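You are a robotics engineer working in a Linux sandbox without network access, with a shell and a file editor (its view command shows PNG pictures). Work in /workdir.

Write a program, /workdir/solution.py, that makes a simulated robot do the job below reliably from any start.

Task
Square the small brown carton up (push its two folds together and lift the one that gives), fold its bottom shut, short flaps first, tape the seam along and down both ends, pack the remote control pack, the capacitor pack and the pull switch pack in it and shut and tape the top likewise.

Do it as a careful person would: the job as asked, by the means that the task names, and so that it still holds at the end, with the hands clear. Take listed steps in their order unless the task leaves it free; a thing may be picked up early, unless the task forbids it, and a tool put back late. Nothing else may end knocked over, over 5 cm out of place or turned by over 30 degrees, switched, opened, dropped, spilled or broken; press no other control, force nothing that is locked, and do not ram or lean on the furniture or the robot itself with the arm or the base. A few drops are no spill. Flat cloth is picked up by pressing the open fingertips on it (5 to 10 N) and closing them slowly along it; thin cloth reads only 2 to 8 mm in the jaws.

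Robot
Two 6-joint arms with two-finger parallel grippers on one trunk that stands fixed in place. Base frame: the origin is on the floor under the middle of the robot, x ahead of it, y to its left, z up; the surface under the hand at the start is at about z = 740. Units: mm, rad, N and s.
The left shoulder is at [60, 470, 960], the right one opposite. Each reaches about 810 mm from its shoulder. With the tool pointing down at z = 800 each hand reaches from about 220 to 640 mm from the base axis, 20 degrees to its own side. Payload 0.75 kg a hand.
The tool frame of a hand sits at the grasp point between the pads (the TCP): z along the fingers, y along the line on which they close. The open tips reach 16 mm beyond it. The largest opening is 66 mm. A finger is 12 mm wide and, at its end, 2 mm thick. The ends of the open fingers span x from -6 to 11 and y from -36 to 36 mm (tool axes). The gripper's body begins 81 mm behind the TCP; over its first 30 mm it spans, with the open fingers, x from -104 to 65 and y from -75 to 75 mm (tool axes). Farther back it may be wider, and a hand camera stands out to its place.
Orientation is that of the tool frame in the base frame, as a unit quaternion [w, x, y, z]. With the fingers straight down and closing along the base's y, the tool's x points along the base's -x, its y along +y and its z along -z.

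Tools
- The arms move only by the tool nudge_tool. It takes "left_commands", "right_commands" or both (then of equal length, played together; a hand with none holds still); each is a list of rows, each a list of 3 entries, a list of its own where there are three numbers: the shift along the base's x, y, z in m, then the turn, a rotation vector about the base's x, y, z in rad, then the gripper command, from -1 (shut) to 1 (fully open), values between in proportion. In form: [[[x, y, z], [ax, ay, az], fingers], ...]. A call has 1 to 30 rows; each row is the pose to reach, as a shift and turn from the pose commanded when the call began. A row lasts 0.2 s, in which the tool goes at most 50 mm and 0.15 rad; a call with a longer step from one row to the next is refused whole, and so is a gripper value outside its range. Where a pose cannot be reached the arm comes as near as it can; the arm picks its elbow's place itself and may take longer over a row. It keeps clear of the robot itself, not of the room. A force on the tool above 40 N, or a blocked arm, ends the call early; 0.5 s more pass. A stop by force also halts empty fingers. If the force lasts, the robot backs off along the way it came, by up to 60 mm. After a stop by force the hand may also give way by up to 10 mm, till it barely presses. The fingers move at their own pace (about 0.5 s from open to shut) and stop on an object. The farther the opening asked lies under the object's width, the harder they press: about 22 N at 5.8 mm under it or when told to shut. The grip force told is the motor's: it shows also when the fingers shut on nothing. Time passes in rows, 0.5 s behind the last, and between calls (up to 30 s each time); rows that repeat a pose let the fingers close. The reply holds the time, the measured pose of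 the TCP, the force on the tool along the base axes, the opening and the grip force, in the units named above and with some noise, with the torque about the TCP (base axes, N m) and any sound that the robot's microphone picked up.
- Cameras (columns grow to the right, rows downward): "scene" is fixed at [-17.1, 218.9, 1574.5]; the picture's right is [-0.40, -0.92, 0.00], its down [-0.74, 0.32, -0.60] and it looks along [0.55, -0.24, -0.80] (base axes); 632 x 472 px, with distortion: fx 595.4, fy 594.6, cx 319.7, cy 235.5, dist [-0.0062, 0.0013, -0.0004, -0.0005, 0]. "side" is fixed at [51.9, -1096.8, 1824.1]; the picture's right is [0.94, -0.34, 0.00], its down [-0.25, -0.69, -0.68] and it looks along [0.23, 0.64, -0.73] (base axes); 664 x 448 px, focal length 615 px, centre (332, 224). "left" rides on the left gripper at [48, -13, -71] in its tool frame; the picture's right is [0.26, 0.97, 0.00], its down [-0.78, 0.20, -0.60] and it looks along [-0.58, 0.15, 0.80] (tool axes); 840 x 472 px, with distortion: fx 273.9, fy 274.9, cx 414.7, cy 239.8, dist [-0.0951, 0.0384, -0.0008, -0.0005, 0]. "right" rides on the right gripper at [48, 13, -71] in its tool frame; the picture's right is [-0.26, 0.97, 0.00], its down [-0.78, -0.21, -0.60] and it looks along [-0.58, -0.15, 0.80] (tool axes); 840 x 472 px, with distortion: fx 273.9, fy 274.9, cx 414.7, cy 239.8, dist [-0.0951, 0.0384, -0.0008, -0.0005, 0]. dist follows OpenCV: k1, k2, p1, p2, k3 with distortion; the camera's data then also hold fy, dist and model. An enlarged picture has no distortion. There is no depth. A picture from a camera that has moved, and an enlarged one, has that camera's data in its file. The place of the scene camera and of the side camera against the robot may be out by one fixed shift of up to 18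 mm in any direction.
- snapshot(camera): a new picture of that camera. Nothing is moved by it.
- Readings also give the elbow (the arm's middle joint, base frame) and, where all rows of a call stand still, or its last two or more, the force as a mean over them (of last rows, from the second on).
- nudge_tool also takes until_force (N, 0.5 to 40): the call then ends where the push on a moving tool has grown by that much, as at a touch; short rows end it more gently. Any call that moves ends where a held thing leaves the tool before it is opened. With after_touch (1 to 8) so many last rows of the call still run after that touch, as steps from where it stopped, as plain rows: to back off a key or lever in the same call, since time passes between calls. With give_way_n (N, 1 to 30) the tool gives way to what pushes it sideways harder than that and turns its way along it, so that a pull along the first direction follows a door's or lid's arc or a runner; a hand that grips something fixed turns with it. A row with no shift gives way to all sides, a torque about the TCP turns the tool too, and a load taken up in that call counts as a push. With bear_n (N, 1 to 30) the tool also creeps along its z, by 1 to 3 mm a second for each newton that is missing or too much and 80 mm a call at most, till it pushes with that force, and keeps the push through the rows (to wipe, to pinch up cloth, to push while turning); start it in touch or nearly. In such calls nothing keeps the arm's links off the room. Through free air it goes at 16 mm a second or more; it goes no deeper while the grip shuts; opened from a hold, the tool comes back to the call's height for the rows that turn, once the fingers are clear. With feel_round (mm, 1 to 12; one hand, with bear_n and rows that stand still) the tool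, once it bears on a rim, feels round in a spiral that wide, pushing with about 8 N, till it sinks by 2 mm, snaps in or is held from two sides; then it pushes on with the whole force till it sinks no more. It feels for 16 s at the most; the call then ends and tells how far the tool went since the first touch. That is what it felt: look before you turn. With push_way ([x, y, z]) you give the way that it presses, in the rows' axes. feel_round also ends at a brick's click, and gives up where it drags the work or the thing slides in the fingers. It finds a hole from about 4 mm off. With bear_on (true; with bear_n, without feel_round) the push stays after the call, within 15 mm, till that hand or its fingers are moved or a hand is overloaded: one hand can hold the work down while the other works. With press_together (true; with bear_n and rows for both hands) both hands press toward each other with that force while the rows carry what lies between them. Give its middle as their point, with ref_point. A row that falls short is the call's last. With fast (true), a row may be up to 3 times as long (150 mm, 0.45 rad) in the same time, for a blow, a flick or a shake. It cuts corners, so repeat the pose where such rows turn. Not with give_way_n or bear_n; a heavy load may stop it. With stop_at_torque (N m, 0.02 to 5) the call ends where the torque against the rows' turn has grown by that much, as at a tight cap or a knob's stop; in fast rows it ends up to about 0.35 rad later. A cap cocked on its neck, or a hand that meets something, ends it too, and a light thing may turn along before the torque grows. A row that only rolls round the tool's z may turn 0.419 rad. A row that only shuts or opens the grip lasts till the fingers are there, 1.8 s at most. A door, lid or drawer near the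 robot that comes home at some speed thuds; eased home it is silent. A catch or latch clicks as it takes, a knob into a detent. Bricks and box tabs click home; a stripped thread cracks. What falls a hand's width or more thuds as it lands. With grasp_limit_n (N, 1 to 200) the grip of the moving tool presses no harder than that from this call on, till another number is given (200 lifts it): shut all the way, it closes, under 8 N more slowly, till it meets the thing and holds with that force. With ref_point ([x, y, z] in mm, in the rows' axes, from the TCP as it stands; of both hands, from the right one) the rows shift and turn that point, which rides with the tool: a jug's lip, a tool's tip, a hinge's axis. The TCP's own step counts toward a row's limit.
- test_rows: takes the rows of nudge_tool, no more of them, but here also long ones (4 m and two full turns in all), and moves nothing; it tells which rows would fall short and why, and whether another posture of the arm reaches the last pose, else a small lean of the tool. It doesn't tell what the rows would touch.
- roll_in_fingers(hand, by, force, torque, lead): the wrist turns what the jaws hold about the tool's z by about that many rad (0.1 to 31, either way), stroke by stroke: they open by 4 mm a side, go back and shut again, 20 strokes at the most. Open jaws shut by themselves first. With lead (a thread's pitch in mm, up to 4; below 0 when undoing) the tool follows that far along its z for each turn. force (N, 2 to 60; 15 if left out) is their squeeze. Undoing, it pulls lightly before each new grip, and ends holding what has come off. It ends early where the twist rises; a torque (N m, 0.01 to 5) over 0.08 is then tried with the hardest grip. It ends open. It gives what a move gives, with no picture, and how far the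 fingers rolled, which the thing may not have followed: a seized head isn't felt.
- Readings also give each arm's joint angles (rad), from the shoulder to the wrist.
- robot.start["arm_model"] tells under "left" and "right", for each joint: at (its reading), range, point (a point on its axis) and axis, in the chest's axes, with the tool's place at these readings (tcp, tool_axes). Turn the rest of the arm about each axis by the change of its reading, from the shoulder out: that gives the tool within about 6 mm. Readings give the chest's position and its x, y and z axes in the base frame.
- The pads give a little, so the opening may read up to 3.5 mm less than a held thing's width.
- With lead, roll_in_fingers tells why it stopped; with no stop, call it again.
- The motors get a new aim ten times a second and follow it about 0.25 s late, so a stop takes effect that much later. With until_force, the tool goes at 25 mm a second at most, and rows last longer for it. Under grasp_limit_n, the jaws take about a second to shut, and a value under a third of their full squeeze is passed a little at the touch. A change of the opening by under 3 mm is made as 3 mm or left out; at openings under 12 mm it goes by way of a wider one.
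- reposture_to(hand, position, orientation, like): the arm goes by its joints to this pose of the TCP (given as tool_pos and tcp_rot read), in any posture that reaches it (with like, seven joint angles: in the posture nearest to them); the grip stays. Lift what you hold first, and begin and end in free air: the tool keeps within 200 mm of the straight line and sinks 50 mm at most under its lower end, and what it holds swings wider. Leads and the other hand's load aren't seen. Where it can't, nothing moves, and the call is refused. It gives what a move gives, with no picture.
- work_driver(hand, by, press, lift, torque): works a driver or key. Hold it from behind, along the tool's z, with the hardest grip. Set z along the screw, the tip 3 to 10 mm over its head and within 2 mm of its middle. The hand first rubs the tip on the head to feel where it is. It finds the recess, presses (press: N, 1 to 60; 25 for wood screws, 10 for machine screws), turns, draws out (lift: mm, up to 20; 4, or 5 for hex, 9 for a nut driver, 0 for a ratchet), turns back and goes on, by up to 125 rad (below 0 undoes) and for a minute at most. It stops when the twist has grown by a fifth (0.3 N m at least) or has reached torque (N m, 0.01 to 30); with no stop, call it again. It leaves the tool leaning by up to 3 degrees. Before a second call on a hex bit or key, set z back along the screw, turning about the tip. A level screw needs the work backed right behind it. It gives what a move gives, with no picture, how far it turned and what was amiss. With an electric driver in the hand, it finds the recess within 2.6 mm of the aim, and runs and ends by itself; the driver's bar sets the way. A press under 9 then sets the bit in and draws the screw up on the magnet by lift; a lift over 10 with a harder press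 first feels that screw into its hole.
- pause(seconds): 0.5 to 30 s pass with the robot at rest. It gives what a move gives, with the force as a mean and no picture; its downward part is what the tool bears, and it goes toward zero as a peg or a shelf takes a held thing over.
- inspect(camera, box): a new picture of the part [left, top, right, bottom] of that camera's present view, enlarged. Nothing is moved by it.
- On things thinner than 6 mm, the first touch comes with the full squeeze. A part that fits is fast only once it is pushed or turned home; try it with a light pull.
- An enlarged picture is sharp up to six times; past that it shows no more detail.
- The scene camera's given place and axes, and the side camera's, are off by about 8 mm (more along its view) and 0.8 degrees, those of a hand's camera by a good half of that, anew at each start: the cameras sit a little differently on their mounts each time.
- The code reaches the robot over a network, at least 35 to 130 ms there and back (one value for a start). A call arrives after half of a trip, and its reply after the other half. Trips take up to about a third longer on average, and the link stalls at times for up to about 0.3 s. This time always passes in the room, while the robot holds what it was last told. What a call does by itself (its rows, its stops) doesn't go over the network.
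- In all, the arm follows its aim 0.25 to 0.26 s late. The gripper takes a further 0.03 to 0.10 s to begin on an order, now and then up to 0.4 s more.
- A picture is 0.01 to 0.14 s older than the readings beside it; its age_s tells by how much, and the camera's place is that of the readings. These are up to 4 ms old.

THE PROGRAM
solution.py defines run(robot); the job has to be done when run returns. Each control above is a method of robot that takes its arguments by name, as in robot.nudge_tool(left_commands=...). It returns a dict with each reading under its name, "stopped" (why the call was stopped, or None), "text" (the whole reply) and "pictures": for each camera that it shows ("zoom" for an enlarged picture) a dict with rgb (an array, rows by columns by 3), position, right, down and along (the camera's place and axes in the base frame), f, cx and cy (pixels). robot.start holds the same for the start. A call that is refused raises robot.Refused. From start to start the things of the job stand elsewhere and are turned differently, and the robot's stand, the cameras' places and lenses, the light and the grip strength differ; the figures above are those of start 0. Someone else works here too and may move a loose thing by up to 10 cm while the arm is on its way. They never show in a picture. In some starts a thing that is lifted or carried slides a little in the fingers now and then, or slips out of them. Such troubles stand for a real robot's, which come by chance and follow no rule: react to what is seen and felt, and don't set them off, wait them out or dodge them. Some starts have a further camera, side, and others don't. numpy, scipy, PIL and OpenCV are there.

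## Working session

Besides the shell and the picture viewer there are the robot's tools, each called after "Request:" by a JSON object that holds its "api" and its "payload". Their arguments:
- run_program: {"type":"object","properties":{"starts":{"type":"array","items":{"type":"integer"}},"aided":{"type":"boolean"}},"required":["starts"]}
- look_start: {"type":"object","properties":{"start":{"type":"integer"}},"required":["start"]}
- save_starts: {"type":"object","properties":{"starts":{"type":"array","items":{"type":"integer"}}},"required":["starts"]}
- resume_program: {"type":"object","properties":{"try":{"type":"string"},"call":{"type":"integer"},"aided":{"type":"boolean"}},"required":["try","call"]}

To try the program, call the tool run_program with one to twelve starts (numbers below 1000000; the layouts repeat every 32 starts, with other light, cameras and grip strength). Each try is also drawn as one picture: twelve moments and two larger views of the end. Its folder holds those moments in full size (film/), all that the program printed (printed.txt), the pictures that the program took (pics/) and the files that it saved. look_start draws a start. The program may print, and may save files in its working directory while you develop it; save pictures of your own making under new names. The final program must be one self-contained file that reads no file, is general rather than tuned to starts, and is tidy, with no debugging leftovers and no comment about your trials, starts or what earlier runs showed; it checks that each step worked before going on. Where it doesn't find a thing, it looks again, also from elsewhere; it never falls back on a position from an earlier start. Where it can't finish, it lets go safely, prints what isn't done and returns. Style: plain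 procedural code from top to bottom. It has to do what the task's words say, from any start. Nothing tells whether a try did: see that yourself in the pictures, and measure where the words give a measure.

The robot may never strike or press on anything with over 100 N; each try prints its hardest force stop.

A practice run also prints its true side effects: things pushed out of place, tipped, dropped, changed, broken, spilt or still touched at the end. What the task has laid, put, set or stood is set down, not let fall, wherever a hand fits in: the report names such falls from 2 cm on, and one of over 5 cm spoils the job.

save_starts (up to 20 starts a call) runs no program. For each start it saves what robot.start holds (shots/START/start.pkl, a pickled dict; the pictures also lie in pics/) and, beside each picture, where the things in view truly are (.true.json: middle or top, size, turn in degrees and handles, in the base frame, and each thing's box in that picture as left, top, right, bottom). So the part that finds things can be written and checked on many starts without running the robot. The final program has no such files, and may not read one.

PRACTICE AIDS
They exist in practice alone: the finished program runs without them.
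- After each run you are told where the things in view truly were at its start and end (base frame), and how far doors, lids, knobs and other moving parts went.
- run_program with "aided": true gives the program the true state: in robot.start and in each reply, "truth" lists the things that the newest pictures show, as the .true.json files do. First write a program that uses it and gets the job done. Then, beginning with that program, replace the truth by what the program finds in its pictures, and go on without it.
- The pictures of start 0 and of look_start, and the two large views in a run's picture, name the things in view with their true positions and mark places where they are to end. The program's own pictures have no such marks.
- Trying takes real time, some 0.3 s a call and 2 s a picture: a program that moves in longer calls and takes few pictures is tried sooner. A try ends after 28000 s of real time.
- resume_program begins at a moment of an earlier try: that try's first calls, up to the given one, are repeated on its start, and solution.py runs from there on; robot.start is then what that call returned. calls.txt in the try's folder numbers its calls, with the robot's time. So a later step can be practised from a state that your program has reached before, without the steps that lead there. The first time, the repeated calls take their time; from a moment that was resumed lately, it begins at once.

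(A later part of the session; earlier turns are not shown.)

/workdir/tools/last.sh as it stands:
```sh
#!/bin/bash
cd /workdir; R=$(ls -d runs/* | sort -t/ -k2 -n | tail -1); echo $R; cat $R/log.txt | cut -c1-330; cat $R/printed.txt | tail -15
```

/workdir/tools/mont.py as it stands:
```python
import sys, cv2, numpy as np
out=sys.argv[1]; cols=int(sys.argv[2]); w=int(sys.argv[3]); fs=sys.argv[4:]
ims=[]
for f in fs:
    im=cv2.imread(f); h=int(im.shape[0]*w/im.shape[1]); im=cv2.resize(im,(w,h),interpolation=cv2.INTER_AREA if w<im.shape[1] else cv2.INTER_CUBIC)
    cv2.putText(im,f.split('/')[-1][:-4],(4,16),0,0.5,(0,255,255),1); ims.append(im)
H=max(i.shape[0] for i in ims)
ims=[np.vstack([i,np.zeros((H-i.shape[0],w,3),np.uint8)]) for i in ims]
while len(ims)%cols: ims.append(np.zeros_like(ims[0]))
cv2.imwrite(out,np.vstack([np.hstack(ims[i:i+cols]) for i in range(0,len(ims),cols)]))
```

```bash
cd /workdir; cat src/p3_steps.py
```

```text
# ---------------------------------------------------------------- looking

# Where a camera goes to see the flat carton: x, y toward its own side, z, its picture's up, wrist flipped.
CALIBRATION_POSES = [(362, 227, 1062, 158, False), (238, 22, 1117, 177, False), (279, -38, 1111, 12, False),
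                     (490, 187, 1107, -39, False), (350, 210, 960, 100, False), (426, 190, 1023, 71, True),
                     (297, 50, 1057, 8, True), (330, 300, 1110, 90, False)]
BENCH = V(380, 20, TABLE)


def aim_camera(h, eye, target, up, above=18):
    """The tool pose that puts the hand's camera at `eye` with the target above its axis, clear of the fingers."""
    position, axes = ARM[h]['mount']
    R = frame(target - eye, -up) @ turn(X, -above) @ axes.T
    return eye - R @ position, R


def look_from(h, eye, target, up, flipped=False):
    swing(h, *aim_camera(h, eye, target, up), grip=1, flipped=flipped)
    return snapshot(h)


def park(h):
    swing(h, *aim_camera(h, V(330, SIDE[h] * 360, 1110), BENCH, Z), grip=1)


def survey():
    """Calibrates on the flat carton and finds it, the gun, the packs and the table's edge; False if it can't."""
    for h in HANDS:
        park(h)
    views = []
    for h in HANDS:
        for x, y, z, up, flipped in CALIBRATION_POSES:
            try:
                views.append(look_from(h, V(x, SIDE[h] * y, z), BENCH, heading(-SIDE[h] * up), flipped))
            except STATE['troubles']:
                continue
        park(h)
    place = V(*BENCH[:2], 90)
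    place = calibrate_from(views, place + search(views[:2] + views[-2:], flat_carton(place), BENCH, BROWN, 200, 45, 14))
    if place is None:
        return False
    STATE.update(carton=carton_at(*place, 2), guesses=[], edge=table_edge(views[::3]), things={})
    for name in (GUN, *PACKS):
        guess, span, swing_by = ((400, 350, 0), 200, 60) if name == GUN else ((550, -150, 90), 280, 90)
        near = [view for view in views if (view['name'] == 'left') == (name == GUN)]
        STATE['things'][name] = fit_thing(name, near, guess, span, swing_by)
        if STATE['things'][name] is None:
            find_thing(name, guess, span)
    return True


def find_thing(name, guess, span):
    """Looks for a pack or the gun on the table, from one place after another."""
    target, views = V(*guess[:2], TABLE + 20), []
    h = 'left' if name == GUN else 'right'
    for back, aside, up in ((110, 40, -X), (60, 120, Z), (170, 100, -X), (190, -20, Z)):
        eye = V(np.clip(target[0] - back, 290, 480), target[1] + SIDE[h] * aside, 1100)
        eye[1] = SIDE[h] * max(SIDE[h] * eye[1], 120)
        views.append(look_from(h, eye, target, up))
        place = fit_thing(name, views[-2:], guess, span, 180 if name == GUN else 90) if len(views) > 1 else None
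        if place is not None:
            STATE['things'][name] = place
            return place
    raise RuntimeError('the %s is not to be seen' % name)


def expect(*cartons):
    """Notes states that the carton may be in after what is about to be done, the likeliest first."""
    STATE['guesses'] = [*cartons, *STATE['guesses'], STATE['carton']][:4]


def see_carton(hands=HANDS):
    """The carton's state; it is looked at anew if it has been touched since the last look."""
    if not STATE['guesses']:
        return STATE['carton']
    views, target = [], STATE['guesses'][0]['middle']
    for eye in (V(330, 300, 1120), V(250, 200, 1180), V(470, 260, 1130)):
        views = views[-2:] + [look_from(h, eye * (1, SIDE[h], 1), target, Z) for h in hands]
        carton, met = max((fit_carton(views, guess) for guess in STATE['guesses']), key=lambda fit: fit[1])
        if met > .55:
            STATE.update(carton=carton, guesses=[])
            return carton
    raise RuntimeError('the carton is not to be made out')


# ---------------------------------------------------------------- choosing places

def hand_points(p, R, grip=1, push=None):
    opening = 33 * (grip + 1)
    body = [middle + grid(*[np.linspace(-1, 1, 6)] * 3) * half for middle, half in HAND_PARTS]
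    return p + np.vstack(finger_points(1, opening) + finger_points(-1, opening) + body) @ R.T


def clearance(points, shapes):
    middles, axes, halves = (np.concatenate(part) for part in zip(*shapes))
    outside = np.abs(np.einsum('pnj,njk->pnk', points[:, None] - middles, axes)) - halves
    return (norm(outside.clip(0), axis=2) + outside.max(2).clip(None, 0)).min(initial=100)


def obstacles(but=None):
    return [thing_at(name, place, GUN_BULK) for name, place in STATE['things'].items() if name != but]


def turning_place():
    """Where the carton, flat or being turned over, and the hands on it keep clear of all else."""
    lying = carton_at(0, 0, 90)
    flat = carton_at(0, OPENING_SHIFT, 90, 2)
    poses = fold_tips(flat, 2, 0, 0)
    for tipped, roll, out, up in ((0, 0, 0, 20), (0, 90, 30, 25), (-45, 45, 30, 25), (-90, 0, 30, 25)):
        poses += clamp(lying, tipped, roll, out, up, gap=20)
    footprint = flat['middle'] + grid(np.linspace(-127, 127, 9), np.linspace(-185, 185, 13), [0])
    points = np.vstack([hand_points(*pose) for pose in poses] + [footprint])
    points, others = points[points[:, 2] < TABLE + 80], obstacles()
    return max(grid(np.arange(max(325, STATE['edge'] + 90), 391, 5), np.arange(-90, 41, 10), [0]),
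               key=lambda p: min(clearance(points + p, others), 18) - norm(p - V(355, 0, 0)) / 10)[:2]


def taping_place():
    return V(max(335, STATE['edge'] + 95), 25, 42)


def is_at(carton, place, within=15, turned=6):
    return norm(carton['fit'][:2] - place[:2]) < within and abs(carton['yaw'] - place[2]) < turned


def approach(poses, flipped=False):
    """Brings both hands, one after the other, to their poses in free air."""
    for h, pose in zip(HANDS, poses):
        swing(h, *pose[:3], flipped=flipped)


# ---------------------------------------------------------------- squaring up

FRONT_CORNER = V(-1.6, 0, 16.2)    # of the shut fingers' end, when the tool leans
OPENING_SHIFT = 62                 # how far to the right the carton's middle goes as it is opened


def slide_flat(carton, place):
    """Slides the flat carton to (x, y, yaw) under two fingertips."""
    def tips(x, up, push):
        out = [heading(x[2]) * SIDE[h] for h in HANDS]
        return [(V(*x[:2], TABLE + 10 + up) + d * 120 - lean(-d, 10) @ TIP, lean(-d, 10), -1, push) for d in out]
    start = carton['fit'][:3]
    pull = np.r_[place[:2] - start[:2], 0] / max(norm(place[:2] - start[:2]) / 3.5, 5)
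    approach(tips(start, 80, O))
    both(tips(start, 12, O), step=20)
    settle(*HANDS)
    expect(carton_at(*place, 2))
    both(tips(start, 0, O), tips(start, 0, -Z * 9), step=5, dwell=1)
    both(*[tips(start + (place - start) * u, 0, pull - Z * 9) for u in np.linspace(0, 1, 6)], step=10, dwell=1)
    both(tips(place, 0, -Z * 5), tips(place, 5, O), tips(place, 60, O), step=12)


def fold_tips(carton, square, tipped, squeeze, lift=0):
    """Fingertips at the carton's two folds, once it is opened to `square` and tipped up about its right foot."""
    def travel(angle):
        return WIDE * (1 - cosd(angle) - np.interp(angle, (32, 85), (.152, 0))) * (angle > 32)
    u, wall = -carton['along'], square - tipped
    foot = V(*carton['fit'][:2], TABLE) + u * (LONG - WIDE * cosd(carton['square'])) / 2
    foot = foot + u * (travel(wall) - travel(carton['square']))
    low_fold = foot + LONG * (Z * sind(tipped) - u * cosd(tipped))
    high_fold = foot + WIDE * (u * cosd(wall) + Z * sind(wall))
    diagonal, skin = unit(high_fold - low_fold), u * BOARD * sind(wall)
    by = np.interp(square, (48, 85, 135), (21, 51, 56))
    left = low_fold - skin + Z * (lift + 9.6 * sind(by) + np.interp(square, (20, 45), (-1.5, 3)))
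    left_push = squeeze * diagonal * (1, 1, tipped > 0) - Z * np.interp(square, (6, 32), (7, 0)) * (lift == 0)
    right = high_fold + skin + Z * (lift - min(square / 4, 10 + tipped / 5, 14))
    RL, RR = lean(u, by), lean(-u, np.interp(square, (10, 60, 85, 110, 140), (11, 4, 4, 12, 30)))
    return [(left - RL @ FRONT_CORNER, RL, -1, left_push), (right - RR @ FRONT_CORNER, RR, -1, -squeeze * diagonal)]


def open_carton(carton, attempt):
    """Pushes the folds together, lifts the one that gives and bends the walls past square, so that they stay."""
    def apart(poses, left, right):
        return [(p + carton['along'] * by, *rest) for (p, *rest), by in zip(poses, (left, -right))]

    def fold_gap(key):
        return norm(np.subtract(*[ARM[h][key + 'p'] + ARM[h][key + 'R'] @ FRONT_CORNER for h in HANDS]))
    start = carton['square']
    approach(apart(fold_tips(carton, start, 0, 0, 70), 10, 12))
    both(apart(fold_tips(carton, start, 0, 0, 10), 7, 10), step=20)
    settle(*HANDS)
    opened = carton['fit'][:2] - carton['along'][:2] * OPENING_SHIFT
    expect(carton_at(*opened, carton['yaw'], 86), carton_at(*carton['fit'][:3], 25), carton_at(*opened, carton['yaw'], 60))
    both(apart(fold_tips(carton, start, 0, 0), 7, 10), step=4, dwell=1)
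    carton = carton_at(*(carton['middle'] + carton['along'] * 7)[:2], carton['yaw'], start)
    squeezes = (2, 6, 12, 20, 32, 45, 58, 72, 85), np.array((22, 22, 21, 17, 14, 11, 9, 8, 7))
    first = np.interp(start, *squeezes) * (1 + .15 * attempt)
    go('right', apart(fold_tips(carton, start, 0, 4), 0, -4)[1], step=5)
    both(*[fold_tips(carton, start, 0, first * share) for share in (.3, .6, .85, 1)], step=4, dwell=1)
    for angles in ((6, 12, 20, 32), (45, 58), (72, 85)):
        way = [fold_tips(carton, a, 0, min(first, np.interp(a, *squeezes) + 3 * attempt * (a < 25)))
               for a in angles if a > start]
        if way:
            both(*way, step=7, dwell=1)
            if abs(fold_gap('') - fold_gap('aim_')) > 14:
                raise RuntimeError('the fold did not give')
    both(*[fold_tips(carton, 85 + tipped, tipped, 6) for tipped in (0, 10, 20, 30, 40, 51)], step=12)
    wait(10)
    both(*[fold_tips(carton, 85 + tipped, tipped, tipped / 10) for tipped in (50, 40, 30, 20, 10, 0)], step=12)
    both(apart(fold_tips(carton, 85, 0, 0, 10), 40, 45), apart(fold_tips(carton, 85, 0, 0, 120), 60, 60), step=20)


# ---------------------------------------------------------------- turning and moving the carton

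def clamp(carton, tipped, roll, out, up, squeeze=0, gap=0, lift=0):
    """Both hands on the short walls, with the carton's near end tipped up by that much from lying.

    The fingertips are `out` and `up` from the walls' middles, as the carton lies.
    """
    away, along, upward = (rz(carton['yaw'] - 90) @ ry(tipped)).T
    height = 78 * cosd(tipped) + (127 if tipped > 0 else -54) * sind(tipped) + lift
    back = rz(carton['yaw'] - 90) @ ry(roll) @ Z
    poses = []
    for h in HANDS:
        inward = -SIDE[h] * along
        R = turn(np.cross(Z, inward), 6) @ frame(inward, np.cross(back, inward))
        tip = V(*carton['fit'][:2], TABLE + height) - inward * (113.3 + gap) + away * out + upward * up
        poses.append((tip - R @ TIP, R, .2, inward * squeeze))
    return poses


def quarter_turn(carton, start, end, roll, out, up, result):
    """Rolls the carton, held by its short walls, over one edge."""
    def hands(tipped, *more):
        return clamp(carton, tipped, roll + tipped - start, out, up, *more)
    approach(hands(start, 0, 30, 120), flipped=True)
    both(hands(start, 0, 20), spin=.14)
    settle(*HANDS)
    expect(result)
    both(hands(start), hands(start, 8), step=6, dwell=1)
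    both(hands(start, 8, 0, 12), step=6)
    both(*[hands(tipped, 8, 0, 12) for tipped in np.linspace(start, end, 9)], step=15, spin=.1)
    both(hands(end, 8), hands(end), hands(end, 0, 20, 5), step=6)
    both(hands(end, 0, 50, 130))


def shove(carton, place):
    """Moves the standing carton to (x, y, yaw) between the open fingers, at two of its corners."""
    def cage(x, up, gap):
        t, poses = heading(x[2]), []
        for h in HANDS:
            out = SIDE[h] * unit(t + np.cross(Z, t))
            corner = V(*x[:2], carton['middle'][2] + 19 + up) + SIDE[h] * (t * 113.3 + np.cross(Z, t) * 78.3)
            poses.append((corner - out * (27 - gap) - lean(-out, 20) @ TIP, lean(-out, 20), 1, O))
        return poses
    start = carton['fit'][:3]
    end = place + V(0, 0, np.clip(place[2] - start[2], -5, 5))
    approach(cage(start, 85, 15))
    settle(*HANDS)
    expect(carton_like(carton, np.r_[place, carton['fit'][3:]]))
    both(cage(start, 0, 15), *[cage(start + (end - start) * u, 0, 0) for u in np.linspace(0, 1, 7)], step=12, dwell=1)
    both(cage(place, 0, 15), cage(place, 85, 15), step=20)


def drag(carton, place):
    """Moves the standing carton to (x, y, yaw) by its left short flap."""
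    def pinch(x, up, grip):
        t, angle = heading(x[2]), carton['flaps'][3]
        R = turn(t, -15) @ frame(t * sind(angle) - Z * cosd(angle), t)
        return V(*x[:2], carton['middle'][2] + 47.5 + 36 * cosd(angle) + up) + t * (111.7 - 36 * sind(angle)), R, grip
    start = carton['fit'][:3]
    swing('left', *pinch(start, 85, .3))
    settle('left')
    expect(carton_like(carton, np.r_[place, carton['fit'][3:]]))
    go('left', pinch(start, 0, .3), step=15)
    settle('left')
    set_grip('left', -1, grasp_limit_n=200)
    go('left', *[pinch(start + (place - start) * u, 1, -1) for u in (.25, .5, .75, 1)], step=10, spin=.06, dwell=1)
    set_grip('left', .3)
    shift('left', Z * 85)


# ---------------------------------------------------------------- flaps

def flap_point(carton, h, long, angle, radius, off):
    """A point `off` outside a flap on that hand's side, `radius` from its hinge, and the flap's outward normal."""
    out = SIDE[h] * carton['across' if long else 'along']
    hinge = carton['middle'] + (out * 76.6 + Z * 50.5 if long else out * 110 + Z * 47.5)
    normal = Z * sind(angle) + out * cosd(angle)
    return hinge + radius * (Z * cosd(angle) - out * sind(angle)) + off * normal, normal


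def with_flaps(carton, long=None, short=None):
    flaps = [old if new is None else new for old, new in zip(carton['flaps'], (long, short) * 2)]
    return carton_like(carton, np.r_[carton['fit'][:4], flaps])


def fold_short_flaps(carton, attempt):
    """Folds both short flaps well past shut and holds them, so that they spring back no farther than shut."""
    def tips(angle, radius, off, push):
        poses = []
        for h in HANDS:
            point, normal = flap_point(carton, h, False, max(angle, carton['flaps'][2 + SIDE[h]] - 4), radius, 3 + off)
            R = lean(-SIDE[h] * carton['along'], 15, -90)
            point, R = point - R[:, 0] * 12, turn(np.cross(R[:, 0], Z), -7) @ R
            poses.append((point - R @ TIP, R, -1, -push * normal))
        return poses

    def radius(angle):
        return np.interp(max(angle, carton['flaps'][[1, 3]].max()), (10, 30, 60, 100), (58, 55, 48, 42))
    before = tips(-20, radius(0), 22, 0)
    approach([(p + Z * 70, *rest) for p, *rest in before])
    both(before)
    settle(*HANDS)
    expect(with_flaps(carton, short=84))
    both(*[tips(a, radius(a), 0, push) for a, push in ((0, 0), (5, 2), (10, 4), (20, 4), (30, 4), (45, 4))], step=3.5)
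    both(*[tips(a, radius(a), 0, 4) for a in (60, 80, 100, 120, 135, 146)], step=7)
    wait(14 + 8 * attempt)
    both(*[tips(a, 42, 0, 0) for a in np.linspace(146, 60, 5)], tips(60, 45, 110, 0), step=15)


def spread_long_flaps(carton):
    """Bends both long flaps out and down, so that a hand gets into the carton."""
    def tips(angle, radius=52, off=0, push=0):
        poses = []
        for h in HANDS:
            point, normal = flap_point(carton, h, True, min(angle, carton['flaps'][1 + SIDE[h]]), radius, -4 - off)
            R = lean(-SIDE[h] * carton['along'], 35)
            poses.append((point - R @ TIP, R, -1, push * normal))
        return poses
    before = tips(20, off=14)
    approach([(p + Z * 75, *rest) for p, *rest in before])
    settle(*HANDS)
    expect(with_flaps(carton, long=-77))
    both(before, step=15)
    both(*[tips(-a, push=min(7, a / 8)) for a in range(0, 121, 15)], step=8)
    wait(6)
    both(*[tips(-a, off=off) for a, off in ((100, 0), (80, 5), (60, 10), (40, 20))], step=15)
    both([(ARM[h]['aim_p'] + Z * 70 + SIDE[h] * carton['along'] * 40,) for h in HANDS])


def holding_pose(carton, up=0, press=0, back=0, opening=66, roll=0):
    """The right hand with a fingertip on each long flap, near the far end."""
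    d = rz(52) @ carton['along']
    R = turn(d, roll) @ lean(d, 40, 180)
    tip = carton['middle'] + carton['along'] * 80 - carton['across'] * 21 + Z * (55.5 + up)
    return tip - R @ V(0, opening / 2, 16), R, opening / 33 - 1, -Z * press - carton['along'] * back


def fold_long_flaps(carton):
    """Folds both long flaps shut; the right hand takes both over and stays, holding them down."""
    def tips(angle, off=0, push=0):
        poses = []
        for h in HANDS:
            now = max(angle, carton['flaps'][1 + SIDE[h]])
            more, face = np.interp(now, (-45, 0), (14, 0)), max(now, -35)
            point, normal = flap_point(carton, h, True, face, 55, off + 4 - SIDE[h])
            point += flap_point(carton, h, True, now, 76, 3)[0] - flap_point(carton, h, True, face, 76, 3)[0]
            R = (lean(rz(-135) @ carton['along'], 42 + more) if h == 'left' else
                 lean(rz(52) @ carton['along'], 40 + more, 180))
            poses.append((point + carton['along'] * 80 - R @ TIP, R, -1, -push * normal))
        return poses
    start = carton['flaps'][[0, 2]].min()
    before = tips(start, 25)
    approach([(p + Z * 70, *rest) for p, *rest in before])
    both(before)
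    settle(*HANDS)
    expect(with_flaps(carton, 90, 90), with_flaps(carton, 45))
    schedule = (-65, 3), (-50, 4), (-35, 4), (-20, 5), (0, 5), (5, 6), (15, 9), (30, 9), (45, 8), (60, 8), (75, 9), (90, 11)
    both(tips(start), *[tips(a, 0, push) for a, push in schedule if a > start], step=5.5)
    go('right', *[holding_pose(carton, 2, 9, 0, opening, 12) for opening in np.linspace(0, 66, 12)])
    go('right', holding_pose(carton, 0, 20), spin=.05, dwell=1)
    away = ARM['left']['aim_p'] + carton['across'] * 60 + carton['along'] * 30 + Z * 110
    go('left', tips(90, 10)[0], (away,), step=20)
```

```bash
cd /workdir; cat src/p4_tape.py src/p5_job.py src/dev0.py; cat tools/b.sh tools/env2.py
```

```text
# ---------------------------------------------------------------- the tape gun

ROLLER = V(139.5, -47.5, 0)    # in the gun's axes
GUN_WEIGHT = 3.4


def gun_in_hand(swung, grasp):
    """The gun's middle and axes in the tool's axes, hanging by that angle from a grasp point on its handle."""
    axes = np.array([[cosd(swung), 0, sind(swung)], [0, -1, 0], [sind(swung), 0, -cosd(swung)]]).T
    return -axes @ grasp, axes


def carry_gun(middle, axes):
    STATE['gun'] = middle, axes
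    ARM['left'].update(push_at=middle + axes @ ROLLER, load=GUN_WEIGHT, load_at=middle + axes @ V(25, 0, -5))


def gun_pose(roller, way, forward_by):
    """The left hand's pose with the roller at a point, the nose down and the handle leaning along `way`."""
    middle, axes = STATE['gun']
    nose, axle = -Z * cosd(forward_by) - way * sind(forward_by), np.cross(Z, way)
    gun = np.column_stack([nose, np.cross(axle, nose), axle])
    R = gun @ axes.T
    return roller - gun @ ROLLER - R @ middle, R


def gun_grasp(place, up=0):
    nose = heading(place[2])
    side = np.cross(Z, nose)
    return V(*place[:2], TABLE + 22 + up) - nose * 42 - side * 16.5, frame(-Z, -side)


def see_gun_in_hand():
    snapshot('left')
    carry_gun(*gun_in_hand(47, V(-51, -18, -14)))


def take_gun():
    """Takes the gun by its handle, lightly at first, so that it swings nose down against the hand."""
    for attempt in range(4):
        place = find_thing(GUN, STATE['things'][GUN], 130)
        swing('left', *gun_grasp(place, 150), .6)
        go('left', gun_grasp(place, 70))
        settle('left')
        seen = fit_thing(GUN, [snapshot('left')], place, 20, 0)
        if seen is None or norm(seen - place) > 8:
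            shift('left', Z * 150)
            continue
        go('left', gun_grasp(seen), step=12)
        settle('left')
        set_grip('left', -1, 2, grasp_limit_n=13)
        if not 12 < ARM['left']['opening'] < 26:
            set_grip('left', .6)
            shift('left', Z * 200)
            continue
        STATE.setdefault('gun_home', seen)
        STATE['gun'] = gun_in_hand(0, V(-42, -16.5, -7))
        shift('left', Z * 135, step=12)
        set_grip('left', -1, 3, grasp_limit_n=200)
        shift('left', Z * 100, step=20)
        see_gun_in_hand()
        go('left', gun_pose(V(400, 330, 900), Y, 0), by_joints=True)
        return
    raise RuntimeError('the tape gun could not be taken')


def put_gun_back():
    """Sets the gun's nose on the table where it lay and lowers the handle about it."""
    def handle(angle, up=0):
        return nose_tip + Z * up + turn(np.cross(Z, nose), angle) @ (Z * 21 - nose * 195), R
    place = STATE['gun_home']
    nose, R = heading(place[2]), gun_grasp(place)[1]
    nose_tip = gun_grasp(place, -21)[0] + nose * 190
    go('left', (*gun_pose(V(400, 330, 930), Y, 0), None, O), by_joints=True)
    go('left', handle(45, 60), by_joints=True)
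    go('left', handle(45, 10), step=12)
    ARM['left'].update(push_at=O, load=1.5)
    go('left', handle(45), handle(39), handle(29), step=8, grasp_limit_n=13)
    ARM['left'].update(load=0)
    go('left', handle(20), handle(10), handle(0), step=8, dwell=1)
    set_grip('left', .5, 2, grasp_limit_n=200)
    del STATE['gun']
    STATE['things'][GUN] = place
    shift('left', Z * 150)


def pressing_pose(carton, along, across, up, press=0, turned=30, by=25):
    """The open right hand over the carton's top."""
    R = lean(rz(turned) @ carton['along'], by, 180)
    return carton['middle'] + carton['along'] * along + carton['across'] * across + Z * (57 + up) - R @ TIP, R, 1, -Z * press


def run_tape(carton, held):
    """Rolls the tape up the near end, along the seam and down the far end, and cuts it there.

    `held` is the carton as it stood when the right hand took over its flaps.
    """
    def roller(along, up, forward_by, push=0, press=0):
        return (*gun_pose(c + t * along + Z * up, t, forward_by), None, t * push - Z * press)

    def roll(*stations, **options):
        go('left', *[roller(*station) for station in stations], **{'step': 8, **options})
    c, t, k = carton['middle'], carton['along'], carton['across']
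    go('left', gun_pose(V(260, 230, 980), heading(50), 0), gun_pose(V(*(c - t * 160 + k * 130)[:2], 950), t, 0),
       roller(-150, 75, 0), roller(-145, 14, 0))
    settle('left')
    expect(with_flaps(carton, 90, 90), with_flaps(carton, 50, 84))
    STATE['heard'] = ''
    for push in (6, 7.5, 9):
        both(*[(roller(*station), holding_pose(held, 0, 20, back)) for station, back in
               (((-128, 14, 0), 0), ((-127, 14, 0, push), push - 1))], step=8, dwell=1)
        both(*[(roller(-127, up, 0, push + 1), holding_pose(held, 0, 20, push - 1)) for up in (35, 55)], step=8, dwell=2)
        if 'rip' in STATE['heard']:
            break
        both(*[(roller(-140, up, 0), holding_pose(held, 0, 20)) for up in (50, 14)], step=12)
    else:
        raise RuntimeError('the tape did not stick')
    both((roller(-127, 70, 0, 5), holding_pose(held, 0, 20, 3)), (roller(-125, 82, 0, 3), holding_pose(held, 0, 20)), step=8)
    roll((-108, 80, 3, 1), (-104, 68, 5, 1, 5), (-80, 66, 8, 2, 7))
    go('right', holding_pose(held, 25), pressing_pose(carton, 80, -120, 90, 0, 25, 42), step=15)
    roll((-40, 66, 12, 2, 6), (0, 66, 15, 2, 6), (40, 66, 20, 2, 6), (75, 66, 30, 2, 6))
    go('right', pressing_pose(carton, 60, -140, 90, 0, 25, 42), pressing_pose(carton, -70, -120, 60, 0, 30, 30),
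       *[pressing_pose(carton, -80, -20, up, press) for up, press in ((25, 0), (0, 0), (0, 20))], step=20)
    roll((100, 65, 44, 2, 5), (113, 65, 52, 2, 4), (122, 61, 54, 0, 4), (126, 50, 54, -4, 3), (126, 35, 54, -6, 2),
         (126, 18, 54, -6))
    torn = 'snap' in STATE['heard']
    for forward_by in (44, 38, 32, 26):
        if 'snap' not in STATE['heard']:
            roll((126, 18, forward_by, -5), dwell=1)
    roll((160, 30, 30), (170, 80, 30), step=15)
    both([(ARM[h]['aim_p'] + V(0, SIDE[h] * 50, 70), None, None, O) for h in HANDS])
    if torn:
        raise RuntimeError('the tape tore before the far end')


# ---------------------------------------------------------------- packing

# For each pack: its place in the carton (along, across), how far toward the hand it is gripped, and how hard.
PACKING = {'remote control pack': (25, -32, 35, 14), 'capacitor pack': (60, 33, 12, 10), 'pull switch pack': (-37, 33, -20, 10)}


def pack_grasp(name, place, h, by, outward):
    """A grasp across a pack, the hand leaning `by` along it and `outward` across it."""
    toward = heading(place[2]) * np.sign(sind(place[2]) + 1e-9)
    R = turn(toward, -outward) @ lean(-SIDE[h] * toward, by)
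    return V(*place[:2], TABLE + PACKS[name][2] - 16) + SIDE[h] * toward * PACKING[name][2] - R @ TIP, R


def pack_release(name, carton, h):
    along, across, off, _ = PACKING[name]
    t = -SIDE[h] * carton['along']
    R = turn(carton['along'], 12 * np.sign(across)) @ lean(t, 22)
    return carton['middle'] + t * (along - off - 6) + carton['across'] * across + Z * 3, R


def best_grasp(name, carton):
    """(merit, hand, lean, outward lean) of the grasp on a pack that is best within reach and clear of all else."""
    others, options = obstacles(name) + [carton['shape']], []
    for h in HANDS if name == 'remote control pack' else ('right',):
        for by, outward in grid((22, 30, 37), (0, 8, 15)):
            p, R = pack_grasp(name, STATE['things'][name], h, by, outward)
            reach = max(wrist_reach(h, p, R), wrist_reach(h, p + Z * 90, R), wrist_reach(h, *pack_release(name, carton, h)))
            room = clearance(hand_points(p, R)[::3], others)
            options.append((min(room, 8) - max(0, reach - 570) / 2 - (by - 22 + outward) / 10, h, by, outward))
    return max(options)


def packing_place(carton):
    def merit(place):
        spread = carton_at(*place, 90, (-77, 0, -77, 0), *carton['kind'])
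        merits = [best_grasp(name, spread)[0] for name in PACKS if name in STATE['things']]
        return min(merits) + np.mean(merits) / 4 - abs(place[1]) / 50
    return max(grid([max(325, STATE['edge'] + 85)], np.arange(-40, 81, 20), [90]), key=merit)


def pack(name, carton):
    """Takes a pack from the table and sets it into the carton."""
    place = STATE['things'][name]
    for _ in range(3):
        _, h, by, outward = best_grasp(name, carton)
        p, R = pack_grasp(name, place, h, by, outward)
        swing(h, p + Z * 190 - R[:, 2] * 40, R, 1)
        go(h, (p + Z * 75 - R[:, 2] * 15,))
        settle(h)
        seen = fit_thing(name, [snapshot(h)], place, 20, 10)
        if seen is not None and norm(seen - place) < 12:
            break
        shift(h, Z * 150 - R[:, 2] * 30)
        park(h)
        place = find_thing(name, place, 130)
    else:
        raise RuntimeError('the %s is not where it was seen' % name)
    p, R = pack_grasp(name, seen, h, by, outward)
    go(h, (p + Z * 40 - R[:, 2] * 8, R), (p,), step=12)
    settle(h)
    set_grip(h, -1, 2, grasp_limit_n=PACKING[name][3])
    if ARM[h]['opening'] < PACKS[name][1] - 10:
        raise RuntimeError('the fingers missed the ' + name)
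    q, Q = pack_release(name, carton, h)
    shift(h, Z * 60, step=12)
    go(h, (V(p[0] - 30, p[1] + SIDE[h] * 10, 965), turn(carton['along'], -outward) @ lean(-SIDE[h] * carton['along'], 22)),
       (q + Z * 185, Q), (q + Z * 70,))
    settle(h)
    expect(carton)
    go(h, (q,), step=10)
    set_grip(h, (PACKS[name][1] + 7) / 33 - 1, 2)
    del STATE['things'][name]
    shift(h, Z * 165, step=20)

# ---------------------------------------------------------------- the job

def back_off():
    """After a trouble: lets go of the carton, puts the gun back and takes both hands up and away."""
    for h in HANDS:
        hold_still(h)
    for h in HANDS:
        if h == 'right' or 'gun' not in STATE:
            if ARM[h]['opening'] > 1 or ARM[h]['p'][2] > TABLE + 100:
                set_grip(h, min(1, (ARM[h]['opening'] + 20) / 33 - 1))
        rise = np.clip(1060 - ARM[h]['p'][2], 0, 220)
        go(h, (ARM[h]['aim_p'] - ARM[h]['aim_R'][:, 2] * 25,), (ARM[h]['aim_p'] + V(0, SIDE[h] * 40, rise),), step=15)
    if 'gun' in STATE:
        put_gun_back()


def work_till(done, act, what, tries=4):
    """Acts on the carton, looking at it after each attempt, till `done` holds for it."""
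    for attempt in range(tries):
        carton = see_carton()
        if done(carton):
            return
        try:
            act(carton, attempt)
        except STATE['troubles'] as trouble:
            print('While trying to %s: %s' % (what, trouble))
            expect()
            back_off()
    if not done(see_carton()):
        raise RuntimeError('could not ' + what)


def bring_to(place, means, within=15, turned=6):
    work_till(lambda carton: is_at(carton, place, within, turned), lambda carton, attempt: means(carton, place),
              'move the carton')


def square_up():
    place = V(*turning_place(), 90)
    bring_to(place + V(0, OPENING_SHIFT, 0), slide_flat, 12, 5)
    work_till(lambda carton: carton['square'] > 78, open_carton, 'square the carton up', 6)


def stand_on_end():
    def tip_up(carton, attempt):
        quarter_turn(carton, 0, 90, 0, 0, 20, carton_at(*carton['fit'][:4], standing=True))
    work_till(lambda carton: carton['kind'][0], tip_up, 'stand the carton on end')


def shut_and_tape():
    def tape(carton, attempt):
        fold_long_flaps(carton)
        shut = see_carton(['left'])
        take_gun()
        run_tape(shut, carton)
        put_gun_back()
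    bring_to(taping_place(), drag)
    work_till(lambda carton: carton['flaps'][[1, 3]].min() > 77, fold_short_flaps, 'fold the short flaps')
    work_till(lambda carton: carton['flaps'].min() > 80, tape, 'tape the seam', 3)


def turn_over():
    def tip_over(carton, attempt):
        x, y, yaw, square = carton['fit'][:4]
        if carton['kind'][0]:
            quarter_turn(carton, 90, 0, 90, 0, 20, carton_at(x, y, yaw, square, (90,) * 4))
        else:
            quarter_turn(carton, 0, -90, 90, 30, 25, carton_at(x, y, yaw, 180 - square, standing=True, other_end=90))
    bring_to(V(*turning_place(), 90), shove, 15, 7)
    work_till(lambda carton: carton['kind'] == (True, 90), tip_over, 'turn the carton over', 6)


def pack_all():
    bring_to(packing_place(see_carton()), drag, 10, 5)
    work_till(lambda carton: carton['flaps'][[0, 2]].max() < -62, lambda carton, attempt: spread_long_flaps(carton),
              'spread the long flaps')
    for name in PACKS:
        def pack_it(carton, attempt):
            if attempt:
                find_thing(name, STATE['things'][name], 200)
            pack(name, carton)
        work_till(lambda carton: name not in STATE['things'], pack_it, 'pack the ' + name)


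JOB = [('square the carton up', square_up), ('stand it on end', stand_on_end), ('shut and tape its bottom', shut_and_tape),
       ('turn it over', turn_over), ('pack the three packs', pack_all), ('shut and tape its top', shut_and_tape)]


def run(robot):
    begin(robot)
    STATE['troubles'] = RuntimeError, robot.Refused
    for h in HANDS:
        view_of(h, robot.start['pictures'][h])
    left_to_do = list(JOB)
    try:
        if not any(survey() for _ in range(3)):
            raise RuntimeError('the flat carton is not to be seen')
        while left_to_do:
            left_to_do[0][1]()
            del left_to_do[0]
    except STATE['troubles'] as trouble:
        print('Stopped: %s. Not done: %s.' % (trouble, ', '.join(what for what, _ in left_to_do)))
        back_off()
    for h in HANDS:
        park(h)
# ---- dev hooks (not in the final program)
import builtins, pickle, time, copy
LOG = open('log.txt', 'w')
def print(*a, **k): builtins.print(*a, file=LOG, flush=True)
DEV = dict(n=0, T={}, seen=[], pics=[], clock=0, t0=time.time())
def _short(n): return n.replace('small brown carton', 'c').replace(' flap', '')
def _truth(r):
    if 'truth' in r:
        for t in r['truth']: DEV['T'][_short(t['name'])] = t
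        DEV['seen'] = [_short(t['name']) for t in r['truth']]
    if 'clock' in r: DEV['clock'] = r['clock']
_call = call
def call(name, **k):
    r = _call(name, **k); DEV['n'] += 1; _truth(r)
    if r.get('stopped'): print('   STOP', DEV['n'], str(r['stopped'])[:100])
    for l in r['text'].split('\n'):
        if l.startswith('heard') and l.replace('rip', '').replace('snap', '').strip(', ') != 'heard:': print('   ', DEV['n'], l)
    if name in ('snapshot', 'inspect'):
        pic = next(iter(r['pictures'].values()))
        DEV['pics'].append(dict(n=DEV['n'], cam=k['camera'], meta={a: b for a, b in pic.items() if a != 'rgb'}, arms=copy.deepcopy(ARM), T=dict(DEV['T']), seen=DEV['seen'], tag=DEV.get('tag'), state=copy.deepcopy({a: b for a, b in STATE.items() if a not in ('robot', 'views')})))
    return r
def dump(): pickle.dump(DEV['pics'], open('pics.pkl', 'wb'))
def mark(name):
    pickle.dump((ARM, {k: v for k, v in STATE.items() if k != 'robot'}, {k: v for k, v in DEV.items() if k != 'pics'}), open(name + '.pkl', 'wb')); dump()
    print('MARK', name, 'call', DEV['n'], 't', round(DEV['clock']), 'real', round(time.time() - DEV['t0']))
def resume(robot, f):
    a, s, d = pickle.load(open('/workdir/runs/' + f, 'rb'))
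    for h in HANDS: ARM[h].update(a[h])
    STATE.update(s, robot=robot); DEV.update(d, t0=time.time())
    if 'left_tool_pos' in robot.start: take_readings(robot.start)
def f0(v): return np.round(np.asarray(v, float)).astype(int).tolist()
def f1(v): return np.round(np.asarray(v, float), 1).tolist()
#!/bin/bash
# b.sh files... : dev build = src/p*.py + dev0 + files
cd /workdir; cat src/p[0-9]_*.py src/dev0.py "$@" > solution.py; python3 -m py_compile solution.py && echo ok
import os, sys, pickle, glob, json
os.chdir('/workdir')
for _f in sorted(glob.glob('/workdir/src/p[0-9]_*.py')): exec(compile(open(_f).read(), _f, 'exec'))
np.set_printoptions(precision=2, suppress=True, linewidth=200)
def short(n): return n.replace('small brown carton', 'c').replace(' flap', '')
def shot(s):
    d = pickle.load(open(f'/workdir/shots/{s}/start.pkl', 'rb')); T = {}
    for f in glob.glob(f'/workdir/shots/{s}/pics/*.true.json'):
        for t in json.load(open(f))['things']: T[short(t['name'])] = t
    return d, T
def show(im, name='a'): cv2.imwrite(f'/workdir/view/{name}.png', np.ascontiguousarray(im[:, :, ::-1] if im.ndim == 3 else im))
def tile(ims, cols, w):
    ims = [cv2.resize(i if i.ndim == 3 else np.dstack([i]*3), (w, int(w*ims[0].shape[0]/ims[0].shape[1])), interpolation=cv2.INTER_AREA) for i in ims]
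    ims += [ims[0]*0]*(-len(ims) % cols)
    return np.vstack([np.hstack(ims[i:i+cols]) for i in range(0, len(ims), cols)])
class Fake:
    def __init__(s, d): s.start = d
def setarms(d):
    STATE.clear(); STATE.update(heard='')
    for arm in ARM.values():
        arm.clear(); arm.update(offset=np.zeros(6), holds=[], grip=1.0, push_at=O, load=0.0, load_at=O)
    take_readings(d)
    for h in HANDS: set_aim(h, ARM[h]['read'])
def draw(view, shape, pieces=None, edges=None, k=1, gamma=1):
    im = (255*(view['rgb']/255.)**gamma).astype(np.uint8); im[view['hidden']] = im[view['hidden']]//2 + np.uint8([0,0,70])
    im = cv2.resize(im, None, fx=k, fy=k, interpolation=cv2.INTER_CUBIC)
    if shape is not None:
        if pieces is None: pieces = outline(view, shape)
        a, b, n = piece_pixels(view, shape, pieces); q = lambda p: tuple(int(v) for v in np.clip((p*k+(k-1)/2)*16, -1e5, 1e5))
        for s, e, o in zip(a, b, pieces[2]): cv2.line(im, q(s), q(s*.3+e*.7), (0,0,255) if o else (0,200,0), 1, cv2.LINE_AA, 4)
        if edges:
            for p in edges['pixel']: cv2.circle(im, q(p), 24, (255,0,255), -1, cv2.LINE_AA, 4)
    return im
def runpics(run):
    P = pickle.load(open(f'/workdir/runs/{run}/pics.pkl', 'rb')); F = [f for f in sorted(glob.glob(f'/workdir/runs/{run}/pics/*.png'), key=lambda f: int(os.path.basename(f).split('_')[0])) if not os.path.basename(f).startswith('000_')]
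    for p, f in zip(P, F): p['file'] = f
    return P
def loadview(p, keep=()):
    for h in HANDS:
        k = {a: ARM[h][a] for a in keep if a in ARM[h]}; ARM[h].update(p['arms'][h]); ARM[h].update(k)
        ARM[h]['p'], ARM[h]['R'] = tool(h, ARM[h]['read'] + ARM[h]['offset'])
    return view_of(p['cam'], dict(p['meta'], rgb=cv2.imread(p['file'])[:, :, ::-1].copy()))
def flat_truth(T):
    if 'c left wall' in T and 'c right wall' in T:
        a, b = V(*T['c left wall']['centre']), V(*T['c right wall']['centre'])
        return V(*((a+b)/2)[:2], np.degrees(np.arctan2(*(a-b)[1::-1])))
    y = T['c inside']['yaw']; return V(*(V(*T['c left wall']['centre']) + heading(y)*110)[:2], y+180)
```

```bash
cd /workdir; cat tools/body.py; sed -n 1,60p tools/dry.py; cat dev/gunlib.py | head -70; cat tools/res.sh; ls runs | tail -8
```

```text
from scipy.spatial import cKDTree
def boxpts(lo, hi, d=12):
    ax = [np.linspace(a, b, max(2, int(np.ceil((b-a)/d))+1)) for a, b in zip(lo, hi)]
    g = np.stack(np.meshgrid(*ax, indexing='ij'), -1).reshape(-1, 3)
    return g[np.any((np.abs(g-lo) < 1e-6) | (np.abs(g-hi) < 1e-6), 1)]
def handpts(h, w, tips=True):
    sg = 1 if h == 'right' else -1
    P = [boxpts(V(-40,-77,-105), V(15,77,-75)), boxpts(V(-40,-35,-200), V(25,35,-105)), boxpts(V(-115,-22,-140), V(-65,22,-95)), boxpts(V(-70,-18,-150), V(-40,18,-120)), boxpts(V(42,13*sg-8,-84), V(58,13*sg+8,-66))]
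    for z in np.linspace(16 if tips else -5, -70, 9):
        f = min(1, (16-z)/73)
        for s in (-1, 1):
            P.append([[x, s*(w/2+y), z] for x in np.linspace(-5.5-26*f, 5.5+12.5*f, 3) for y in (6*f, 2.3+31*f)])
    return np.vstack(P)
def tube(a, b, r):
    d = unit(b-a); e1 = unit(np.cross(d, V(.1,.2,1))); e2 = np.cross(d, e1)
    return np.array([a+(b-a)*t+r*(np.cos(p)*e1+np.sin(p)*e2) for t in np.linspace(0,1,12) for p in np.arange(8)*np.pi/4])
def armpts(h, a, w=66, tips=True):
    p, R, J, pts = fk(h, a, True)
    return np.vstack([p + handpts(h, w, tips) @ R.T, tube(pts[2], pts[3], 36), tube(pts[0], pts[2], 42)])
GUNPTS = np.vstack([boxpts(V(-154,-27,-15), V(-24,-6,15)), [[34+54*np.cos(p), 14+54*np.sin(p), z] for p in np.arange(24)*np.pi/12 for z in (-29,0,24)], [[141+12*np.cos(p), -47.5+12*np.sin(p), z] for p in np.arange(8)*np.pi/4 for z in (-29,0,24)], [[e, n, -29] for e, n in ((-40,-35),(-40,25),(20,-40),(80,-45),(110,-10))]])
def gap(A, B): return cKDTree(A).query(B)[0].min()
def boxdist(P, c, R, half):
    d = np.abs((P-c) @ R) - half
    return (np.linalg.norm(np.maximum(d, 0), axis=1) + np.minimum(d.max(1), 0)).min()
import sys, os
exec(open('/workdir/tools/env.py').read()); exec(open('/workdir/tools/body.py').read()); exec(open('/workdir/dev/lib1.py').read())
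for f in sys.argv[1:]: exec(open(f).read())
DRY = True
class Rb: start = {}
def call(name, **k): S['n'] += 1; return {'stopped': None}
snap = look = tr = st = trim = sync = lambda *a, **k: None
def mark(n): print('-- mark', n)
def gun(*a): pass
def check(h, a, D):
    if D > 604 or np.any(a < QLO) or np.any(a > QHI): S['lim'] = f'LIMIT {h} {np.round(a,2)} {D:.0f}'
def play(rows, **k):
    n = len(next(iter(rows.values()))); g = 999; o = {h: [] for h in rows}
    for i in range(n):
        for h in rows: S[h]['a'], S[h]['g'], S[h]['push'] = rows[h][i]
        P = {h: armpts(h, S[h]['a'], 33*(1+S[h]['g']), False) for h in HANDS}
        if S.get('holding'):
            p, R = fk('left', S['left']['a']); P['left'] = np.vstack([P['left'], p + (S['gp'] + GUNPTS @ S['gR'].T) @ R.T])
        g = min(g, gap(P['left'], P['right']))
        for h in rows:
            a = S[h]['a']; pts = fk(h, a, True)[3]; q = P[h]; st_ = q[(q[:, 0] < 150) & (abs(q[:, 1]) < 330)]
            o[h].append(np.r_[q[:, 2].min()-740, st_[:, 2].min()-833 if len(st_) else 99, np.linalg.norm(pts[3]-pts[0]), np.degrees(a[3:]), boxdist(q, *S['box']) if S.get('box') else 99])
    s = f"L{sys._getframe(2).f_lineno if sys._getframe(2).f_code.co_name not in ('go','by') else sys._getframe(3).f_lineno} n{n} gap {g:.0f}"
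    for h in rows:
        S[h]['cp'], S[h]['cR'] = S[h]['p'], S[h]['R'] = fk(h, S[h]['a']); A = np.array(o[h]); lo, hi = A.min(0), A.max(0)
        s += f" | {h[0]} tab {lo[0]:.0f}" + (f" stand {lo[1]:.0f}" if lo[1] < 60 else '') + (f" box {lo[6]:.0f}" if lo[6] < 30 else '') + f" D {lo[2]:.0f}..{hi[2]:.0f} J4 {A[0,3]:.0f}>{A[-1,3]:.0f} J5 {lo[4]:.0f}..{hi[4]:.0f} J6 {A[0,5]:.0f}>{A[-1,5]:.0f}"
    print(s, S.pop('lim', ''))
    return {'stopped': None}
run(Rb)
from scipy.optimize import least_squares
ROLLER = V(139.5, -47.5, 0)
def gun(tag=''):
    """true pose of the gun, kept in the left tool frame"""
    t = S['T']['red tape gun']; s = S['left']
    if 'red tape gun' not in S['seen']: print('      gun not seen'); return
    c = V(*t['centre']); d = V(*t['handles'][0]) - c
    R0 = s['R'] @ S['gR'] if 'gR' in S else rz(t['yaw'])
    def res(w):
        R = rv(w) @ R0
        return np.r_[R @ V(-93.6, -16.5, 0) - d, 2*(np.degrees(np.arccos(np.clip(R[2, 2], -1, 1))) - t['tilt']), 80*np.cross(R[:, 0], az(t['yaw']))[2], .5*w]
    o = least_squares(res, V(.01, .01, .01)); R = rv(o.x) @ R0
    S['gR'] = s['R'].T @ R; S['gp'] = s['R'].T @ (c - s['p']); g = S['gR']
    if tag is not None: print('      gun', tag, 'beta %.0f pry %.1f lean %.1f' % (np.degrees(np.arctan2(g[2, 0], -g[2, 2])), np.degrees(np.arcsin(g[1, 0])), np.degrees(np.arcsin(g[1, 2]))), 'tcp in gun', f1(-g.T @ S['gp']), 'roller', f1(c + R @ ROLLER), 'axis', np.round(R[:, 2], 2), 'res %.1f' % np.sqrt(2*o.cost), 'w', s['w'])
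def gunpose(P, t, lean):
    """roller at P, travel along t, nose down, handle leaning forward by lean degrees"""
    e = -Z*cosd(lean) - t*sind(lean); k = np.cross(Z, t); G = np.column_stack([e, np.cross(k, e), k])
    R = G @ S['gR'].T
    return P - G @ ROLLER - R @ S['gp'], R
def nominal(beta=41):
    S['gR'] = V([cosd(beta), 0, sind(beta)], [0, -1, 0], [sind(beta), 0, -cosd(beta)]).T; S['gp'] = -S['gR'] @ V(-43, -16.5, -7); S['holding'] = 1
def hold(c, t, s, up, F=0, w=1, d=0, a=60, tl=42):
    """right hand, open, one tip on each long flap"""
    k = np.cross(Z, t); R = tilt(rz(a) @ t, tl, 180)
    return (c + t*s + k*d + Z*(53 + 4 + up) - R @ V(0, 0, 16), R, w, -Z*F)
#!/bin/bash
# res.sh N [cols] [width]: latest log, short, and a montage of its last N pictures
cd /workdir; tools/last.sh | sed 's/LW=[0-9]* BW=[0-9]* //; s/LT=.*//; s/roller \[[^]]*\] axis.*res//' | cut -c1-${W:-170}; R=$(ls -d runs/* | sort -t/ -k2 -n | tail -1); rm -f view/a.png
[ "$1" != "" ] && python3 tools/mont.py view/a.png ${2:-3} ${3:-520} $(ls $R/pics/*.png | tail -$1)
exit 0
065_start3
065_start6
066_start0
066_start11
066_start14
066_start19
066_start23
066_start6
```

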